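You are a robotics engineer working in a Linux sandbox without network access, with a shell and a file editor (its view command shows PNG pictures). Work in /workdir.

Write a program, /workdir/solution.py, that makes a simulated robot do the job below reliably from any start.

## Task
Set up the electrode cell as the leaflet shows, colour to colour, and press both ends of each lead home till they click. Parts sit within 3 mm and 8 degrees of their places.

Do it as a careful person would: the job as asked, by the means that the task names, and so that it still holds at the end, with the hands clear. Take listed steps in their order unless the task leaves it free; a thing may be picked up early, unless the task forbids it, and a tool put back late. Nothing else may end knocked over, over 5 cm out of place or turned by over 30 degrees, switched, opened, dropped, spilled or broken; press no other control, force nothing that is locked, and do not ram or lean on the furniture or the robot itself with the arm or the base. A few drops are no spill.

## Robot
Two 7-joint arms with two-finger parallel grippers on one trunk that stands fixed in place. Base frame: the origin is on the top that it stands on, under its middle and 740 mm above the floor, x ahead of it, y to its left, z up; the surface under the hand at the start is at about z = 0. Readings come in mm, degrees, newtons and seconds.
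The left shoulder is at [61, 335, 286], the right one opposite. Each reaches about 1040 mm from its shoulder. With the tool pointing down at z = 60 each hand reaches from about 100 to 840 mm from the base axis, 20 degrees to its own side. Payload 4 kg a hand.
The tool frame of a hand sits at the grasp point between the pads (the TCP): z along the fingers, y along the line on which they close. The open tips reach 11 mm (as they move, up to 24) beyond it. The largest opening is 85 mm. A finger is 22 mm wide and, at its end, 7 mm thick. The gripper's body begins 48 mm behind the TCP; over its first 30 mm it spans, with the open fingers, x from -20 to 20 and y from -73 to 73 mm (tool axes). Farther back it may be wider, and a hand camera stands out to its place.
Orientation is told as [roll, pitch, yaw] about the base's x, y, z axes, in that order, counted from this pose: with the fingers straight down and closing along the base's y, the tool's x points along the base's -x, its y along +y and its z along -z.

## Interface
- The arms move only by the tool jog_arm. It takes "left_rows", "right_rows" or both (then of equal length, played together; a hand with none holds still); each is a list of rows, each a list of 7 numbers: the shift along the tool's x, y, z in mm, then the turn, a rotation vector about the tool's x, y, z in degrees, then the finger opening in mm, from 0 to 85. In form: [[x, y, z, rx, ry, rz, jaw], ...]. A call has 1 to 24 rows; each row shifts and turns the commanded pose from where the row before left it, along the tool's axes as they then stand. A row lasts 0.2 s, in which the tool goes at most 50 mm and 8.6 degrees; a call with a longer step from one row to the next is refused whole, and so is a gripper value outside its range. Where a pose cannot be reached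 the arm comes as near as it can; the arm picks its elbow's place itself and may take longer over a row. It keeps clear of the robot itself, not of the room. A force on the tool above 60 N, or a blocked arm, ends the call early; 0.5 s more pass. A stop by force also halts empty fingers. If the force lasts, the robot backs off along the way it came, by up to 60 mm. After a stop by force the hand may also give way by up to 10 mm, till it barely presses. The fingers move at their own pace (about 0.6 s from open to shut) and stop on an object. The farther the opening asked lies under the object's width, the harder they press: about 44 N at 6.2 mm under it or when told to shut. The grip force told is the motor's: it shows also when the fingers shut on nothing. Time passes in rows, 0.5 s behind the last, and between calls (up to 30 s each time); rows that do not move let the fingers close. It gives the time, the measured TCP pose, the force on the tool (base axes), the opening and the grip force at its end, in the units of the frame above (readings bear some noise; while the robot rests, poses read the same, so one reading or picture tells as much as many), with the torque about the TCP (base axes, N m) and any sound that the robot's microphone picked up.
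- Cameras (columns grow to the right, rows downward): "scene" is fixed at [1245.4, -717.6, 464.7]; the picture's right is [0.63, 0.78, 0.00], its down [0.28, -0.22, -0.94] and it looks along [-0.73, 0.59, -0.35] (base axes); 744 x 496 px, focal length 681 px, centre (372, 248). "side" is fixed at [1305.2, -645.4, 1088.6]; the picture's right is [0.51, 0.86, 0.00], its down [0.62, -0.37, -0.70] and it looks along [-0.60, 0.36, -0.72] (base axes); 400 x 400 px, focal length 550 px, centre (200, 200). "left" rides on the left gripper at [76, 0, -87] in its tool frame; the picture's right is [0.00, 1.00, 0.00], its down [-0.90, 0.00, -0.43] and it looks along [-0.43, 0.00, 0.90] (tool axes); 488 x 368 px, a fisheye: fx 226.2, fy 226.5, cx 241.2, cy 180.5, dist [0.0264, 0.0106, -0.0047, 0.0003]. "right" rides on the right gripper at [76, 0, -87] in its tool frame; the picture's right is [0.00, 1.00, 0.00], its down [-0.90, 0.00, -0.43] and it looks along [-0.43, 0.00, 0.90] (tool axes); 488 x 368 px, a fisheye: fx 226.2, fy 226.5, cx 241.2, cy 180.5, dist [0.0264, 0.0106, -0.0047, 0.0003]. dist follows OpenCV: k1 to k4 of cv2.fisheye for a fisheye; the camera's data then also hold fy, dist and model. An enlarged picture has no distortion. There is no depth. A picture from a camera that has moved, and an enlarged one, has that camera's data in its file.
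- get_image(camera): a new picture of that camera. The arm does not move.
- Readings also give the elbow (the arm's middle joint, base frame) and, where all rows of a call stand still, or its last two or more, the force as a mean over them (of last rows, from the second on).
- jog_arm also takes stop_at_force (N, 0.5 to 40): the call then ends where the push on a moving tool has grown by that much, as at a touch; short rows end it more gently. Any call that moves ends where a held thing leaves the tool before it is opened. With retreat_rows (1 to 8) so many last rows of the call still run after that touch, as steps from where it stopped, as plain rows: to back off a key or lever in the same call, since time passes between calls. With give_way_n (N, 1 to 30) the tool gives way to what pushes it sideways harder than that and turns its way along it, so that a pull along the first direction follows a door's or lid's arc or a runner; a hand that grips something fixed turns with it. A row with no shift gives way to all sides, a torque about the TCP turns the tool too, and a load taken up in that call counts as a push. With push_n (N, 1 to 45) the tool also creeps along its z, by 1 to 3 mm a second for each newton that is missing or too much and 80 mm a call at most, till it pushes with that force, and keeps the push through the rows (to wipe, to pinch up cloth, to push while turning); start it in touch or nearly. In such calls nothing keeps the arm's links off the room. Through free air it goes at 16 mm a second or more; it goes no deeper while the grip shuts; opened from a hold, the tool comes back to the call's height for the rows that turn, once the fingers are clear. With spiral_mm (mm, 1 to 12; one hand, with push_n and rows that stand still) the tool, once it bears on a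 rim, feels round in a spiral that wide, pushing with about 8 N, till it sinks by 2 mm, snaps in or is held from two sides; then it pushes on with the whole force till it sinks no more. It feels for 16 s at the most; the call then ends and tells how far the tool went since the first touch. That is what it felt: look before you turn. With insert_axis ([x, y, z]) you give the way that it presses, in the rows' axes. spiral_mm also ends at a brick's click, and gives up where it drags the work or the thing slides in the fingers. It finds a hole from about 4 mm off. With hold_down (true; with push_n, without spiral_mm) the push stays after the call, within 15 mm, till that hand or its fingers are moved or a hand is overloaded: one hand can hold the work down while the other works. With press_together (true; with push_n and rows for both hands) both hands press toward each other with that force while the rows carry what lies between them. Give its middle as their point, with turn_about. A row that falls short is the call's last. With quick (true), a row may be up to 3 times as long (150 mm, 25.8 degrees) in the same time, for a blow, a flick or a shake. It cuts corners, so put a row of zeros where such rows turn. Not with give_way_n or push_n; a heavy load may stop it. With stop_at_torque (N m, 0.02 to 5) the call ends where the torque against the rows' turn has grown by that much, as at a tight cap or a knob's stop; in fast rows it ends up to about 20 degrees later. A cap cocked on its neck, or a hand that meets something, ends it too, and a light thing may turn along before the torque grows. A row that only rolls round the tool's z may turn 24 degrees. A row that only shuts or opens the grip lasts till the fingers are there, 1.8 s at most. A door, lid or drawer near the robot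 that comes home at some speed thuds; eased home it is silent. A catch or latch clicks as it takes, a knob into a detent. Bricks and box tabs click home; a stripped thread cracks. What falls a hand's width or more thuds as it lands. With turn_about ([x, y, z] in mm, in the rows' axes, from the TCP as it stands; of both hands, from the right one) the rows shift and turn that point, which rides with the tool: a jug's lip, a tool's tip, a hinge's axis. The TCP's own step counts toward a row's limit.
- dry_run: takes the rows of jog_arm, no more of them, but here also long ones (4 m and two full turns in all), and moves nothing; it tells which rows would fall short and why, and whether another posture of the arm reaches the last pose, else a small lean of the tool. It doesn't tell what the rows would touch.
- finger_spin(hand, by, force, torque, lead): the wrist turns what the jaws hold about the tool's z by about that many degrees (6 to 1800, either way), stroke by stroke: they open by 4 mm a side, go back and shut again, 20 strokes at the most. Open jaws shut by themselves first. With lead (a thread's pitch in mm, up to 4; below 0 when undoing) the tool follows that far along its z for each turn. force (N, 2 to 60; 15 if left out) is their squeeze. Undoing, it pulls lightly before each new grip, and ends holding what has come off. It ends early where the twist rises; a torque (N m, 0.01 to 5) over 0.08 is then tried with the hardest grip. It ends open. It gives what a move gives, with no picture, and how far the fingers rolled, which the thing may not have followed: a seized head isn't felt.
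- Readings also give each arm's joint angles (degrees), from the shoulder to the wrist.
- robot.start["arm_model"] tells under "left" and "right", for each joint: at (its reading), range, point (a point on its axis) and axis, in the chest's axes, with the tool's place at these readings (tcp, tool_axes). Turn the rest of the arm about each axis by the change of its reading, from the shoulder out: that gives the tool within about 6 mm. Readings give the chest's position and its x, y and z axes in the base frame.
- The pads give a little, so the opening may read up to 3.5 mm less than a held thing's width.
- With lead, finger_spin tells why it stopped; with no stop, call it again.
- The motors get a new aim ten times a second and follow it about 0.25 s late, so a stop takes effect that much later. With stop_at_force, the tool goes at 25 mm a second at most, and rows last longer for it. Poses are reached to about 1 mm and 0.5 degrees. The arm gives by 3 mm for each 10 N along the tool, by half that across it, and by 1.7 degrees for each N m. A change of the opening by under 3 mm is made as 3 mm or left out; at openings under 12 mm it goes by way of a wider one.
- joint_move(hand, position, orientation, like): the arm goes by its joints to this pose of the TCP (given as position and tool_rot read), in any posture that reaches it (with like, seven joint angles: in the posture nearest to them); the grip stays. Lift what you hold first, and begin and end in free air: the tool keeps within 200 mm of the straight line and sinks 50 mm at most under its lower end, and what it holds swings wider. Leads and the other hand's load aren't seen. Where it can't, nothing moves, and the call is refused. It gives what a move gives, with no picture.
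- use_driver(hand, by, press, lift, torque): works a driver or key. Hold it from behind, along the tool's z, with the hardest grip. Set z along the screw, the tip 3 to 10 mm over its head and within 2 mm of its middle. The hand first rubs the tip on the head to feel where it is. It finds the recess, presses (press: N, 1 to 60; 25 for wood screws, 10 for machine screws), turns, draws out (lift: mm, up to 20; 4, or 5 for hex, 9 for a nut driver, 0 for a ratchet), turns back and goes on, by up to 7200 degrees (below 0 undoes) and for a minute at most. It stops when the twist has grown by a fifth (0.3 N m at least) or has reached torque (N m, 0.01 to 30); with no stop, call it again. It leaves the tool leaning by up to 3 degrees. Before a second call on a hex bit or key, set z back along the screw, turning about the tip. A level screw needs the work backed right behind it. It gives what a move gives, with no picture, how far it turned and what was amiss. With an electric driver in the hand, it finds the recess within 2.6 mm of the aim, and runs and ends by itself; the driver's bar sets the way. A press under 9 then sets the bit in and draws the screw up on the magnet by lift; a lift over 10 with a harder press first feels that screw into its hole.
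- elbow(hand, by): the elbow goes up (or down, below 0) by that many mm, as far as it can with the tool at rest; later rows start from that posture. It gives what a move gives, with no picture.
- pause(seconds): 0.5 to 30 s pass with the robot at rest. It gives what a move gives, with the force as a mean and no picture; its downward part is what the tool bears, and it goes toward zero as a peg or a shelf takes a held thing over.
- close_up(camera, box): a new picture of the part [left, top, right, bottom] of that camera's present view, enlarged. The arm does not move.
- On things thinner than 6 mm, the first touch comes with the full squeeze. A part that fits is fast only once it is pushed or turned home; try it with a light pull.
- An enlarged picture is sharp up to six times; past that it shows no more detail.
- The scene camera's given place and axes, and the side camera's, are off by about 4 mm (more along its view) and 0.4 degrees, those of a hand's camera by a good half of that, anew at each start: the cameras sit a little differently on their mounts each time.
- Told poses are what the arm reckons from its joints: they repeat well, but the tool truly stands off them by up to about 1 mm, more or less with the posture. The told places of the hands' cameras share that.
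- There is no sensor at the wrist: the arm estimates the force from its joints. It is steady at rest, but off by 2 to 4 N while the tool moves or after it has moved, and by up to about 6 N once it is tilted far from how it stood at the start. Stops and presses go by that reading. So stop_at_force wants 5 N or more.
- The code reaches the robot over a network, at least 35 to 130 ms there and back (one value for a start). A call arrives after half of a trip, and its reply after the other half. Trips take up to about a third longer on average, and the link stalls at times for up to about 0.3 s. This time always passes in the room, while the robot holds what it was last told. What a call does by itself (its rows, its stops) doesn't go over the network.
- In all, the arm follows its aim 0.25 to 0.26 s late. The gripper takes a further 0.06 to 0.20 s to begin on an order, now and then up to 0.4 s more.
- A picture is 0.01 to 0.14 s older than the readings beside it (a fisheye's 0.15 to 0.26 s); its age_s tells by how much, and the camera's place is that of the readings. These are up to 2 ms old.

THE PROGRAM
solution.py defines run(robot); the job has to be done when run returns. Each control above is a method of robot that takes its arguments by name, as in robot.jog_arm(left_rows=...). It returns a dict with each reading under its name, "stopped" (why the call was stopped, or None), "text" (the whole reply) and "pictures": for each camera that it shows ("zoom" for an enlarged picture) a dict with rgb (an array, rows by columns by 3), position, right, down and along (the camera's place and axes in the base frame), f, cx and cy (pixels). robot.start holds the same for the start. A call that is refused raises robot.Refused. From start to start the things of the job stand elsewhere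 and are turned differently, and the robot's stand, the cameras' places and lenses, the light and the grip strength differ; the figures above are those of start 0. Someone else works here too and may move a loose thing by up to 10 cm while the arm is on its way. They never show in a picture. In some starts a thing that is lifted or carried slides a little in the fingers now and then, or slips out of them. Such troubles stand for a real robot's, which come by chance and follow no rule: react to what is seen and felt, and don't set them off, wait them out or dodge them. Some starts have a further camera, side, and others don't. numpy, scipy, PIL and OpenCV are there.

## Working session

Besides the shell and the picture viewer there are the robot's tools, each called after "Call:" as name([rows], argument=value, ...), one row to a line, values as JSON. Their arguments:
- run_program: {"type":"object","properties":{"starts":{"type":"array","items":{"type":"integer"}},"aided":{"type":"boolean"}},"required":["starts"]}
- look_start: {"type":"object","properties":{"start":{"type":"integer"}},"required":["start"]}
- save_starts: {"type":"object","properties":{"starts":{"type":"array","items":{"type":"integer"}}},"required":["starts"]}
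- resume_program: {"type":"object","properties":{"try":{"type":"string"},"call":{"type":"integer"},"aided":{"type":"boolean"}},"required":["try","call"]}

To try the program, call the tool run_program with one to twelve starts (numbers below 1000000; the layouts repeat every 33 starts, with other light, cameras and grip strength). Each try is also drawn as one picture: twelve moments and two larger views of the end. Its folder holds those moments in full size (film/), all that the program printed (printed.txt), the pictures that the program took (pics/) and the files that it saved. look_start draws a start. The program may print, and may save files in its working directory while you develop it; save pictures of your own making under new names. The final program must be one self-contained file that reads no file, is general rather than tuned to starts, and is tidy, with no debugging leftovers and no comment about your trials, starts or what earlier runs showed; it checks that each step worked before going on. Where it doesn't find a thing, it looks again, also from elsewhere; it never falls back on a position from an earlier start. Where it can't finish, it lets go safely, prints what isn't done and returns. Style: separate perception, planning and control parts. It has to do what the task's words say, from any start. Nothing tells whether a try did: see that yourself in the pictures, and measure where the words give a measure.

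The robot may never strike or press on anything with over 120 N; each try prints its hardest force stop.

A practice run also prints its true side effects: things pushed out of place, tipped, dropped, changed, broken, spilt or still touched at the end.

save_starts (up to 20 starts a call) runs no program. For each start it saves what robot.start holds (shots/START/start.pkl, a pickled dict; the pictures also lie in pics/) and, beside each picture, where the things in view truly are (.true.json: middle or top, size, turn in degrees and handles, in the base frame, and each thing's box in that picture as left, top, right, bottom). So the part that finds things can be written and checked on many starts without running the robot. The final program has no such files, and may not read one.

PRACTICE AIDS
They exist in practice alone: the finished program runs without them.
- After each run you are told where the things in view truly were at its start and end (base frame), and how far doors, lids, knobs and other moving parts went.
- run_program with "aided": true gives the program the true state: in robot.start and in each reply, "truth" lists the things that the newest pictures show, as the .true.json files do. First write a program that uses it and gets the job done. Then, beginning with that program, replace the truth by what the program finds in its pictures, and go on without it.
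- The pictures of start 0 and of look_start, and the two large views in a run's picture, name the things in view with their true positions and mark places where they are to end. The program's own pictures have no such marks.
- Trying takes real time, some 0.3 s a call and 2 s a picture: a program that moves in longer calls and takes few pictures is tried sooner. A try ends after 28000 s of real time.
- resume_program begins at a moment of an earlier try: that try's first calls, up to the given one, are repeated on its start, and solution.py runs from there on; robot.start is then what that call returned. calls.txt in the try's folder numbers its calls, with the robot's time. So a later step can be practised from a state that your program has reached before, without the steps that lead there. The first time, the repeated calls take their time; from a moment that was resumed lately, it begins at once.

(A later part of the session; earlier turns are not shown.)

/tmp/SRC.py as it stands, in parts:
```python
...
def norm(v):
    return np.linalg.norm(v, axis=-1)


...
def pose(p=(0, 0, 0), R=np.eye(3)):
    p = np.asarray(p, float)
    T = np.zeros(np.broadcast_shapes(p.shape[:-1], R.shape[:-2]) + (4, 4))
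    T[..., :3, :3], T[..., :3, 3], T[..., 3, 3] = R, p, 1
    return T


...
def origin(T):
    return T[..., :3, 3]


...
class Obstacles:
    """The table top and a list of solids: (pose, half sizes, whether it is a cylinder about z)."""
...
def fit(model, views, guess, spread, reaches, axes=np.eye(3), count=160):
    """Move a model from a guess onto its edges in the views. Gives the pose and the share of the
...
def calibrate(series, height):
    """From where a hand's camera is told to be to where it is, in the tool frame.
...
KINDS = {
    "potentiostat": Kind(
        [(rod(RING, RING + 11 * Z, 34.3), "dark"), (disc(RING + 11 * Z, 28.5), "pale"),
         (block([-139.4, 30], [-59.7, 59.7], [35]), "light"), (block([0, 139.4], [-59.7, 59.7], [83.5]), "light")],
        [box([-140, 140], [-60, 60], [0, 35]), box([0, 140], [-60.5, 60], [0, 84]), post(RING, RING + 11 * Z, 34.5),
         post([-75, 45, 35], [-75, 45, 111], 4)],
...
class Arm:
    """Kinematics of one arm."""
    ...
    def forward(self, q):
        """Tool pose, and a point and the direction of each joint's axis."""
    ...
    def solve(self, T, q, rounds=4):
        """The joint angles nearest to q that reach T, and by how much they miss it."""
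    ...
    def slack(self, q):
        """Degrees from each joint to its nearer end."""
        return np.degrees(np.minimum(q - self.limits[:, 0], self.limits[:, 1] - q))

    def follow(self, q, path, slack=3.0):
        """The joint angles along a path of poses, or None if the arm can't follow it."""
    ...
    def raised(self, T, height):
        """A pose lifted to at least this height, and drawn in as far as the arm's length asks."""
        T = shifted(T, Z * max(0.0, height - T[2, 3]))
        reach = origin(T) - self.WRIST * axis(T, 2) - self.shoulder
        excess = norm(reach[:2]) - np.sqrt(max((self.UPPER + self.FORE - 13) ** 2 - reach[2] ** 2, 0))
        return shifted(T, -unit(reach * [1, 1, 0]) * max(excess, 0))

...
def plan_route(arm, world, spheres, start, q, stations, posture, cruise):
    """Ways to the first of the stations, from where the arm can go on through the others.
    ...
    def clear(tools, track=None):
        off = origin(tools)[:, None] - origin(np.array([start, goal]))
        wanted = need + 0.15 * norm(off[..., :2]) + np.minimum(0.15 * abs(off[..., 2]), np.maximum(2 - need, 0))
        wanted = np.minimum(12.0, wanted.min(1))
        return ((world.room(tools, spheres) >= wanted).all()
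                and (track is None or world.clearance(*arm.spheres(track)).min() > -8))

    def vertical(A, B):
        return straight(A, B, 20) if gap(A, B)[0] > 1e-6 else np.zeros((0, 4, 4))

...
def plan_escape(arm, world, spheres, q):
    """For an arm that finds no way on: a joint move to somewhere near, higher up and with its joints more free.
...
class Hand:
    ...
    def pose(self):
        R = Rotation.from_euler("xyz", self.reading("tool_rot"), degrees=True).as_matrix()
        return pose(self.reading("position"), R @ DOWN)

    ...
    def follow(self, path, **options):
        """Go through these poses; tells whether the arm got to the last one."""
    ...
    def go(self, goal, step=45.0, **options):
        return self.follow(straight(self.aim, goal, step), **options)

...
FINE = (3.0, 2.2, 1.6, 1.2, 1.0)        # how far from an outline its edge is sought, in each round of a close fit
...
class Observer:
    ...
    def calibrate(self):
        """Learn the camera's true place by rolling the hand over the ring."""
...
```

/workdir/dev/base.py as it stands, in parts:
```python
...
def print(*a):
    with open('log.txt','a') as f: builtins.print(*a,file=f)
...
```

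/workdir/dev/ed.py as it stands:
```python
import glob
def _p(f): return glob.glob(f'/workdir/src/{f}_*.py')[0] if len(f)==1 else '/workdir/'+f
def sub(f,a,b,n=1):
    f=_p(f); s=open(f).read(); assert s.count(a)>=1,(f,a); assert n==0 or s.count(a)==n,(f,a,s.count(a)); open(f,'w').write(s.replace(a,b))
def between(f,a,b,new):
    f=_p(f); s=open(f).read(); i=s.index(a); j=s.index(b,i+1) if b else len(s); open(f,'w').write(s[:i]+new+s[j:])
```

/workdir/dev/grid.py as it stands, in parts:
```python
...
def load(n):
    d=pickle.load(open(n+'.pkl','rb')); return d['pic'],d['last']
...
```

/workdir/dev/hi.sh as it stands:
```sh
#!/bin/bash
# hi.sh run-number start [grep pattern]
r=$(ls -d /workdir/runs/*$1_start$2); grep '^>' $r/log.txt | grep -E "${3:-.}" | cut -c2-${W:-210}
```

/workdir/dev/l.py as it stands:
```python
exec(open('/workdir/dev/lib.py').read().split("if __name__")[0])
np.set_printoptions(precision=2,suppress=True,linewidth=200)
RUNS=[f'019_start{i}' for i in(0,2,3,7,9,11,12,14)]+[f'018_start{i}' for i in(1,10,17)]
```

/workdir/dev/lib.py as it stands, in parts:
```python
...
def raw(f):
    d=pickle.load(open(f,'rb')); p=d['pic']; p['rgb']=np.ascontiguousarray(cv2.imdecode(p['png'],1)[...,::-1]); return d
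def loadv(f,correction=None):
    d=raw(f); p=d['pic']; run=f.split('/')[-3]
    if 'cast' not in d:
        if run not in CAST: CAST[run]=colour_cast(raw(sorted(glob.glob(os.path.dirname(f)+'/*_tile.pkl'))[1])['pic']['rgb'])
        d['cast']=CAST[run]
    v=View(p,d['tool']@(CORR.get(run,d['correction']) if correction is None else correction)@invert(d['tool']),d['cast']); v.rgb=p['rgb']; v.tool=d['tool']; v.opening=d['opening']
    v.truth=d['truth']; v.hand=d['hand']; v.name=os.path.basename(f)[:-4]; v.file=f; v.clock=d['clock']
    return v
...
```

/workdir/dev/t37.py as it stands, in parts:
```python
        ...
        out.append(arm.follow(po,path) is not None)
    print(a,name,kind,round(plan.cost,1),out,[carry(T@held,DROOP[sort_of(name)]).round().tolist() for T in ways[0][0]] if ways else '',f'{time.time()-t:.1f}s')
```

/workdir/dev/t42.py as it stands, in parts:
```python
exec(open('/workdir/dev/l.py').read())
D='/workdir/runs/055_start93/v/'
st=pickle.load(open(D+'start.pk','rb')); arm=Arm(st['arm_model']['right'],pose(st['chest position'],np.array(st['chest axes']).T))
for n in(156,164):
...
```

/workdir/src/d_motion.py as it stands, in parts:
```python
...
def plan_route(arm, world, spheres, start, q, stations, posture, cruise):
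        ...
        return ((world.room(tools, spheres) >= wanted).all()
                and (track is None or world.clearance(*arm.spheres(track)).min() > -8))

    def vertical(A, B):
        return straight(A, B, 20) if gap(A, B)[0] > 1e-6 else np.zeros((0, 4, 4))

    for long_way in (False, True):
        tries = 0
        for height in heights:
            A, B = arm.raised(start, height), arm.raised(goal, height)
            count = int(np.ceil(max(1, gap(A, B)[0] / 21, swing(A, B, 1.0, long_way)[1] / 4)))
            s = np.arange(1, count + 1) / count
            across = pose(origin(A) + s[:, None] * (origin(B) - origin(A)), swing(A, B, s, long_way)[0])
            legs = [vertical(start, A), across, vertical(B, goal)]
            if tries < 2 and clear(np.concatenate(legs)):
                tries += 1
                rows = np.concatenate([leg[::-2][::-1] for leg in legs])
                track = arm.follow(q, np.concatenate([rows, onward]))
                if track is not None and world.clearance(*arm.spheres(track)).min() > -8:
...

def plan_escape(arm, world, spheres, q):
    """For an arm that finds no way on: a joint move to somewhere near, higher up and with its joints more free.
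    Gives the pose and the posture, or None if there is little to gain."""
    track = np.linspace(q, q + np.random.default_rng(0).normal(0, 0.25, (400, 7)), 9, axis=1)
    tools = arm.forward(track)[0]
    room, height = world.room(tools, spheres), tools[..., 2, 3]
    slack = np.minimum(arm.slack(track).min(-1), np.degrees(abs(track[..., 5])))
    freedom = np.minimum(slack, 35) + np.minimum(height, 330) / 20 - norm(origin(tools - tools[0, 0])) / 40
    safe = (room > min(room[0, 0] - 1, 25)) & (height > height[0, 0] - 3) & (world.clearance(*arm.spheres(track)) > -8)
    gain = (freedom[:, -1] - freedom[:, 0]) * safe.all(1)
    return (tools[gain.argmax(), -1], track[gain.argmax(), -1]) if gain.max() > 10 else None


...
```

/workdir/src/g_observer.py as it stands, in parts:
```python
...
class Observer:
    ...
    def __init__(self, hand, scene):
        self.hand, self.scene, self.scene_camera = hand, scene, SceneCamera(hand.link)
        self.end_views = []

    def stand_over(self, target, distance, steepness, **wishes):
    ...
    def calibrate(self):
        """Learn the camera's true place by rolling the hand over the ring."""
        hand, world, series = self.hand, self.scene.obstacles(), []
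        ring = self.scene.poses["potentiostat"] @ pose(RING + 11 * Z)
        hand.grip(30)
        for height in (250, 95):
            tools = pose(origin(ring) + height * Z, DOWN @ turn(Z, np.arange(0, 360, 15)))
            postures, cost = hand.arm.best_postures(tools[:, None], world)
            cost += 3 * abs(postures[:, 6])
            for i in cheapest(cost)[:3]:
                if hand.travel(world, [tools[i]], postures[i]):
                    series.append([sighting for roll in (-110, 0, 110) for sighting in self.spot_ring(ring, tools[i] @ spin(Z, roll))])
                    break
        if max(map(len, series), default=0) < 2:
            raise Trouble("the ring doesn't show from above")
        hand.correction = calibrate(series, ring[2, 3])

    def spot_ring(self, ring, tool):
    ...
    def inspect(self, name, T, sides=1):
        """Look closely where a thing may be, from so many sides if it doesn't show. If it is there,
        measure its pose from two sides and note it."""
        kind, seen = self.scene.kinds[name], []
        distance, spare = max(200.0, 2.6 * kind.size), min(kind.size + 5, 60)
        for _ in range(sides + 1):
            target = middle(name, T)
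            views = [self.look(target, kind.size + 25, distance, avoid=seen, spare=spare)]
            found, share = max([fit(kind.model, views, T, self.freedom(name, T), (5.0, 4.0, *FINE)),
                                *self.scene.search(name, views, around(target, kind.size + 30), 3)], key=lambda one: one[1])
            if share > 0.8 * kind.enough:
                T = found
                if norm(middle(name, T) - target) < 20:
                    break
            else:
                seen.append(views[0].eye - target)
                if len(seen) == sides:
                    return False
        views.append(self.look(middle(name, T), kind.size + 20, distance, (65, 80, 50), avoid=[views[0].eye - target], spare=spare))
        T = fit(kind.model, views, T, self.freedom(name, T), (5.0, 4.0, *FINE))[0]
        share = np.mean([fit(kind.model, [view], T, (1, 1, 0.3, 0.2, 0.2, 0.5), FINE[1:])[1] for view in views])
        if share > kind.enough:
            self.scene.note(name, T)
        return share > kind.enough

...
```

```bash
cd /workdir; python3 - <<'E'
exec(open('/workdir/dev/ed.py').read())
between('d','''    for height in heights:
        A, B = arm.raised(start, height), arm.raised(goal, height)
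        up, down''','def plan_escape(','''    for height, detours in [*((height, 0) for height in heights), *((height, 40) for height in heights[1::2])]:
        A, B = arm.raised(start, height), arm.raised(goal, height)
        up, down = vertical(start, A), vertical(B, goal)
        rise, sink = arm.follow(q, [start, *up]), arm.follow(arm.solve(goal, posture, 12)[0], [goal, *vertical(goal, B)])
        if rise is None or sink is None or not clear(np.concatenate([[goal], up, down])):
            continue
        bends = np.random.default_rng(0).normal(0, 0.35, (detours, 7)) if detours else np.zeros((1, 7))
        for bend in bends[np.argsort(norm(bends))]:
            track = np.linspace(rise[-1], sink[-1], 49) + bend * np.sin(np.linspace(0, np.pi, 49))[:, None] ** 0.7
            tools = arm.forward(track)[0]
            if (not detours or arm.slack(track[3:-3]).min() > 5) and clear(tools[1:-1], track):
                chord = np.linspace(origin(A), origin(B), 49)
                wide = norm(origin(tools) - chord).max() > 140 or tools[:, 2, 3].min() < min(A[2, 3], B[2, 3]) - 35
                spans = [(i, i + 5) for i in range(3, 44, 8)] if detours else [(12, 25), (28, 41)] * bool(wide)
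                stops = [i + abs(track[i:j, 5]).clip(0, 0.3).argmax() for i, j in spans[:6 if detours else 2]]   # not with a straight wrist
                yield [(up, None), *((tools[i], track[i]) for i in stops), (B, sink[-1]), (down, None)]
                break


''')
sub('d','np.sin(np.linspace(0, np.pi, 49))[:, None] ** 0.7','abs(np.sin(np.linspace(0, np.pi, 49)))[:, None] ** 0.7')
sub('d','''[(12, 25), (28, 41)] * bool(wide)
                stops = [i + abs(track[i:j, 5]).clip(0, 0.3).argmax() for i, j in spans[:6 if detours else 2]]   # not''','''[(12, 25), (28, 41)] if wide else []
                stops = [i + abs(track[i:j, 5]).clip(0, 0.3).argmax() for i, j in spans]          # not''')
E
cat > dev/t43.py <<'E'
exec(open('/workdir/dev/l.py').read())
for f in sorted(glob.glob('/workdir/runs/05[5-9]*/v/route*.pk')+glob.glob('/workdir/runs/048*/v/route*.pk')):
    D=os.path.dirname(f)+'/'; d=pickle.load(open(f,'rb')); w=Obstacles(d['solids'],0)
    st=pickle.load(open(D+'start.pk','rb')); arm=Arm(st['arm_model'][d['hand']],pose(st['chest position'],np.array(st['chest axes']).T))
    t=time.time(); legs=next(plan_route(arm,w,d['sp'],d['start'],d['q'],d['st'],d['po'],d['cruise']),None)
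    print(f[14:].replace('/v/',' '),d['hand'],origin(d['start']).round(),origin(d['st'][0]).round(),legs and [origin(T).round().astype(int).tolist() for T,l in legs if l is not None],f'{time.time()-t:.1f}s')
E
python3 dev/t43.py | cut -c1-250
```

```text
048_start54 route373.pk right [ 665. -359.  200.] [ 719. -124.  590.] [[870, -404, 431], [869, -363, 497], [719, -124, 590]] 0.1s
048_start54 route376.pk right [ 665. -359.  350.] [ 361. -345.  584.] [[696, -351, 633], [633, -358, 664], [361, -345, 584]] 0.1s
048_start60 route986.pk right [ 641. -294.  160.] [ 333. -323.  584.] [[333, -323, 584]] 0.1s
048_start60 route989.pk right [ 641. -294.  290.] [ 333. -323.  578.] [[333, -323, 578]] 0.1s
048_start71 route664.pk left [408. 216. 533.] [343. -48. 272.] None 0.2s
055_start104 route390.pk right [ 305. -327.  340.] [468. -86. 173.] [[356, -324, 357], [442, -316, 416], [498, -296, 467], [535, -249, 481], [553, -180, 431], [534, -116, 312], [468, -86, 200]] 0.2s
055_start72 route328.pk right [883.  -1. 240.] [914. -10. 263.] [[914, -10, 263]] 0.1s
055_start72 route336.pk right [ 532. -327.  350.] [ 549. -104.  173.] [[549, -104, 200]] 0.1s
055_start93 route142.pk right [191. -72. 277.] [ -41. -177.  101.] [[130, -76, 258], [41, -114, 221], [-3, -158, 195], [-21, -190, 178], [-28, -203, 168], [-36, -198, 162], [-41, -177, 160]] 0.2s
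055_start93 route156.pk right [   1. -212.   52.] [ 450. -121.  140.] [[-2, -217, 266], [-14, -196, 231], [-10, -149, 220], [35, -84, 227], [143, -32, 246], [314, -44, 272], [450, -121, 290]] 0.4s
055_start93 route164.pk right [ -18. -195.   71.] [ 370. -104.  366.] [[-2, -215, 135], [17, -222, 171], [36, -207, 199], [74, -173, 229], [147, -133, 268], [260, -108, 323], [370, -104, 366]] 0.2s
055_start94 route477.pk right [ 334. -101.  391.] [  27. -140.  407.] [[275, -118, 397], [177, -153, 367], [120, -189, 356], [92, -212, 360], [76, -212, 374], [54, -187, 398], [27, -140, 420]] 0.1s
```

```bash
cd /workdir; python3 - <<'E'
exec(open('/workdir/dev/ed.py').read())
sub('g','''        share = np.mean([fit(kind.model, [view], T, (1, 1, 0.3, 0.2, 0.2, 0.5), FINE[1:])[1] for view in views])
''','''        play = ((1, 1, 0.3, 0.2, 0.2, 0.5), FINE[1:]) if self.calibrated else ((6, 6, 3, 0.5, 0.5, 1), (12, 10, 8, 6, 5, 4, *FINE))
        share = np.mean([fit(kind.model, [view], T, *play)[1] for view in views])
''')
sub('g','        self.end_views = []\n','        self.calibrated, self.end_views = False, []\n')
sub('g','        hand.correction = calibrate(series, ring[2, 3])\n','        hand.correction, self.calibrated = calibrate(series, ring[2, 3]), True\n')
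sub('dev/res.py',"    go(job)\n","    job.observer.calibrated=True; go(job)\n")
E
cat > dev/t44.py <<'E'
exec(open('/workdir/dev/l.py').read())
D='/workdir/runs/055_start117/v/'
for a,b in((21,24),(30,33),(48,51)):
    V=[loadv(glob.glob(D+f'v00{n}_*')[0]) for n in(a,b)]; T=raw(V[0].file)['poses']['potentiostat']; M=KINDS['potentiostat'].model
    T=fit(M,V,T,(3,3,.7,.2,.2,4),(5.,4.,*FINE))[0]
    print(origin(T),[fit(M,[v],T,(6,6,3,.5,.5,1),(12,10,8,6,5,4,*FINE))[1] for v in V])
E
python3 dev/t44.py; W=200 dev/hi.sh 055 89 | grep -v "share\|park\|ends\|sketch" | awk '/attempt glass/,0' | grep -n "magnet\|drag\|nudge" | head; python3 dev/tr.py 055_89 60 1082 m 2>&1 | tail -8; cat dev/tr.py | head -12
```

```text
[ 576.85 -118.67   -0.09] [np.float64(0.553895281366452), np.float64(0.6243739516976247)]
[ 577.29 -116.87   -0.1 ] [np.float64(0.5701510306557974), np.float64(0.570814050461374)]
[ 575.62 -116.43    0.06] [np.float64(0.5986494100453555), np.float64(0.5880085854516873)]
2: #92 inspect magnet = True [ 310.2 -343.1   -0.1]z[-0.0, 0.0, 1.0]y-0.4 d[ 4.6 -7.2 -9.6] true#92 [310, -343, 6] y50 t0 
3: #92 plan_install magnet = Plan(inf) 
4: #92 plan_fetch magnet = Plan(1.9 tilt -15 G[ 5.5  0.  28.4] to [ 400.7 -257.7   -0.1]z[-0.0, 0.0, 1.0]y-0.4) 
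5:   #96 refine magnet = True [ 310.5 -342.4   -0.1]z[-0.0, 0.0, 1.0]y-0.4 d[ 0.3  0.7 -0. ] true#96 [310, -343, 6] y50 t0 
6:  #101 take magnet  
7:   #109 let_go magnet  [ 401.3 -257.6   -0.2]z[-0.0, -0.0, 1.0]y-0.4  true#109 [401, -258, 6] y51 t0 
8:  #109 put_down magnet  
9: #109 fetch magnet  
10: #115 inspect magnet = True [ 401.1 -257.3   -0.2]z[-0.0, 0.0, 1.0]y0.2 d[-0.2  0.3  0. ] true#115 [401, -258, 6] y51 t0 
11: #115 plan_install magnet = Plan(1.7 tilt 0 G[ 0.   0.  28.9] to [ 455.4 -117.7   52.8]z[-0.0, -0.0, 1.0]y60.3) 
import pickle,glob,sys
# tr.py RUN_START first last names(short, comma)  : truth changes over time
r,s=sys.argv[1].split('_'); a,b=int(sys.argv[2]),int(sys.argv[3]); last={}
for f in sorted(glob.glob(f'/workdir/runs/{r}_start{s}/v/v*.pkl')):
    n=int(f.split('/')[-1][1:5])
    if not a<=n<=b: continue
    t=pickle.load(open(f,'rb'))['truth']; out=[]
    for k in t:
        sh=''.join(w[0] for w in k.split())
        if len(sys.argv)>4 and sh not in sys.argv[4].split(','): continue
        c=[int(x) for x in t[k]['centre']]
        if k not in last or max(abs(x-y) for x,y in zip(c,last[k]))>4: out.append(f"{sh}{c}t{t[k]['tilt']}".replace(' ','')); last[k]=c
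```

```bash
cd /workdir; python3 - <<'E'
import pickle,glob
last=None
for f in sorted(glob.glob('/workdir/runs/055_start89/v/v*.pkl')):
    t=pickle.load(open(f,'rb'))['truth']
    if 'stirring magnet' not in t: continue
    c=(t['stirring magnet']['centre'],t['stirring magnet']['n'],t['potentiostat']['centre'])
    if last is None or c[0]!=last[0]: print(f.split('/')[-1],c)
    last=c
E
W=190 dev/hi.sh 055 89 | grep -v "share\|park\|ends\|sketch" | awk '/attempt red connector/,0' | tail -64
```

```text
v0009_survey-.pkl ([310.0, -343.0, 6.0], 9, [530.0, -118.0, 56.0])
v0112_inspect-magnet.pkl ([401.0, -258.0, 6.0], 112, [530.0, -118.0, 56.0])
v0127_in_hand-magnet.pkl ([456.0, -118.0, 120.0], 127, [530.0, -118.0, 56.0])
v0138_check-magnet.pkl ([456.0, -117.0, 45.0], 138, [530.0, -118.0, 56.0])
v0216_check-blue-electrode.pkl ([456.0, -116.0, 45.0], 216, [530.0, -118.0, 56.0])
v0553_check-green-connector.pkl ([456.0, -106.0, 45.0], 553, [530.0, -118.0, 56.0])
v0880_sight-red-plug.pkl ([457.0, -106.0, 45.0], 880, [530.0, -118.0, 56.0])
  #767 refine green plug = True [ 500.2 -309.4    6. ]z[0.3, 0.95, 0.06]y164.5 d[ 0.  -0.7  0. ] true#767 [499, -311, 6] y162 t90 
 #772 take green plug  
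  #777 sight green plug = [-2.3 -1.5 24.5]z[0.96, -0.01, -0.29]y-101.0 
   sight moved [ 0.9 -1.5  1.2] 2deg
  #781 hold_down   
     press [ 0.8  0.  -0.1] 5.9:0 5.5:1 4.8:3 1.7:-1 1.7:1 1.6:3 -0.5:2
     press [ 0.2  0.  -0.1] 8.2:15 8.0:17 7.7:20 6.7:21/4 4.6:20 3.5:21 1.3:23 0.8:24 -0.1:27
  #813 let_go green plug  [ 560.4 -189.9   46.7]z[0.0, -1.0, 0.0]y0.6  true#813 [558, -195, 48] y0 t90 
 #815 insert green plug = False 
 #818 check green plug = True [ 558.7 -196.3   48.3]z[0.02, -1.0, 0.0]y1.1 d[-1.7 -6.4  1.5] true#818 [558, -195, 48] y0 t90 
  #825 hold_down   
     press [0.1 0.  1.1] 11.6:14 11.4:15 11.4:18 11.2:20 11.0:22 10.7:24 10.5:27/4 10.3:29/5 10.4:32/5
 #852 press_home green plug = True 
 #855 check green plug = True [ 559.3 -197.5   47.8]z[0.02, -1.0, -0.01]y1.3 d[ 0.6 -1.2 -0.5] true#855 [558, -195, 47] y-1 t92 
#855 attempt green plug  cpu5
 #858 find_sockets   
 #867 inspect_end red plug = True [ 605.9 -294.8    7.1]z[0.64, 0.77, 0.03]y141.3 d[-2.2  1.5  1. ] true#867 [604, -297, 6] y-41 t90 
 #867 plan_install red plug = Plan(5.2 tilt 90 G[ 9.5 18.2  9. ] to [ 601.  -192.8   48. ]z[0.0, -1.0, -0.0]y0.1) 
  #871 refine red plug = True [ 606.3 -295.2    7.1]z[0.64, 0.77, 0.03]y141.1 d[ 0.4 -0.4  0. ] true#871 [604, -297, 6] y-41 t90 
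 #876 take red plug  
  #881 sight red plug = [-9.4 -0.4 21.1]z[1.0, 0.0, 0.02]y-89.5 
   sight moved [-0.1 -0.4  0.8] 1deg
  #885 hold_down   
     press [0.1 0.  0.2] 5.4:0 3.8:-0 2.6:0 1.5:0 0.5:2 0.0:3 -0.6:4
     press [-0.5 -0.   0. ] 13.1:6 10.1:5 9.8:7/4 9.3:8 8.8:10 8.4:12/4 7.7:14/5 7.3:15/5 3.3:12!
  #910 let_go red plug  [ 600.6 -192.5   48. ]z[0.0, -1.0, 0.0]y0.0  true#910 [600, -189, 48] y-176 t91 
 #912 insert red plug = True 
 #915 check red plug = True [ 600.4 -192.5   48.3]z[-0.0, -1.0, -0.0]y-0.3 d[-0.1  0.1  0.3] true#915 [600, -189, 48] y-176 t91 
#915 attempt red plug  cpu4
 #918 find_sockets   
 #927 inspect_end blue plug = True [ 366.4 -306.3    6. ]z[-0.88, 0.48, 0.02]y61.4 d[ 0.4  0.9 -0.1] true#927 [368, -308, 6] y56 t90 
 #927 plan_install blue plug = Plan(6.1 tilt -90 G[  1.4 -20.5   9. ] to [ 643.2 -192.9   48.1]z[0.0, -1.0, -0.0]y-179.8) 
  #931 refine blue plug = True [ 366.2 -306.1    6. ]z[-0.88, 0.48, 0.02]y61.5 d[-0.2  0.2  0. ] true#931 [368, -308, 6] y56 t90 
 #936 take blue plug  
  #940 sight blue plug = [ 8.1 -0.3 20.7]z[-1.0, 0.0, 0.02]y-90.1 
   sight moved [-0.2 -0.3  0.5] 1deg
  #944 hold_down   
     press [-0.3 -0.  -0. ] 4.9:0 3.9:-0 2.2:-0 1.4:2 0.4:2 -0.4:4
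     press [-1.2 -0.  -0.5] 12.4:6 9.4:5 8.9:7 8.5:9/4 8.1:10 7.8:11/4 7.3:13/5 6.6:15/4 2.5:12/4!
  #969 let_go blue plug  [ 642.1 -191.7   47.4]z[0.0, -1.0, 0.01]y-179.9  true#969 [642, -189, 48] y1 t90 
 #971 insert blue plug = True 
 #974 check blue plug = True [ 643.1 -192.7   48.4]z[-0.0, -1.0, 0.0]y-0.1 d[ 1.1 -1.   0.9] true#974 [642, -189, 48] y1 t90 
#974 attempt blue plug  cpu4
#978 check blue connector = True [ 469.7 -103.9  147.5]z[-0.0, -0.0, 1.0]y105.3 d[-1.   0.9 -0.2] true#978 [466, -106, 148] y-163 t0 
#982 check green connector = True [ 440.5 -133.3  148.1]z[-0.02, 0.01, 1.0]y-84.7 d[-4.8 -0.8 -0.4] true#982 [443, -135, 148] y-14 t3 
#986 check red connector = True [ 470.8 -131.4  147.6]z[0.02, 0.02, 1.0]y-144.9 d[-1.1 -1.4 -0.3] true#986 [468, -134, 148] y-136 t2 
#989 check blue plug = True [ 643.1 -192.4   48.5]z[-0.0, -1.0, 0.0]y-0.1 d[-0.1  0.3  0.1] true#989 [642, -189, 48] y1 t90 
#992 check green plug = True [ 559.  -197.8   48.3]z[0.0, -1.0, -0.0]y0.3 d[-0.6  0.2  0.4] true#992 [558, -196, 48] y0 t90 
 #995 find_sockets   
 #998 check green plug = True [ 559.  -197.4   48.2]z[-0.0, -1.0, -0.0]y-0.1 d[-0.   0.4 -0.1] true#998 [558, -196, 48] y0 t90 
  #1004 hold_down   
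     press [-0.5 -0.   0.2] 11.9:18 11.7:21 11.5:22 11.6:25/4 10.5:26 10.1:28/5 9.7:30/4 9.4:32/5 9.2:33/5
 #1033 press_home green plug = True 
 #1036 check green plug = True [ 559.6 -197.7   47.7]z[0.02, -1.0, -0.01]y1.2 d[ 0.6 -0.3 -0.5] true#1036 [559, -196, 48] y1 t91 
#1036 attempt green plug  
#1039 check red plug = True [ 600.9 -196.3   48.5]z[-0.0, -1.0, 0.0]y-0.1 d[ 0.5 -3.9  0.1] true#1039 [600, -189, 48] y-179 t90 
 #1042 find_sockets   
 #1045 check red plug = True [ 600.8 -192.5   48.4]z[0.0, -1.0, -0.0]y0.1 d[-0.1  3.8 -0.1] true#1045 [600, -189, 48] y-179 t90 
  #1051 hold_down   
     press [0.2 0.  0.3] 14.5:16 14.4:19 14.3:21 14.3:23 14.2:26 14.3:27 14.3:29/4 14.2:32/5 14.1:34/5
 #1078 press_home red plug = True 
 #1081 check red plug = True [ 601.1 -192.2   48.4]z[0.0, -1.0, -0.0]y0.3 d[ 0.4  0.4 -0. ] true#1081 [600, -189, 48] y-179 t90 
#1081 attempt red plug  
 end cpu 120 clock 1591.9
```

```bash
cd /workdir && wc -l src/*.py && ls runs 2>/dev/null | tail -5; ls | head -50
```

```text
   197 src/a_geometry.py
   290 src/b_view.py
   352 src/c_things.py
   241 src/d_motion.py
   436 src/e_plan.py
   203 src/f_hand.py
   336 src/g_observer.py
   328 src/h_worker.py
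   194 src/i_job.py
  2577 total
055_start86
055_start89
055_start92
055_start93
055_start94
dev
pics
runs
shots
solution.py
src
start0
```

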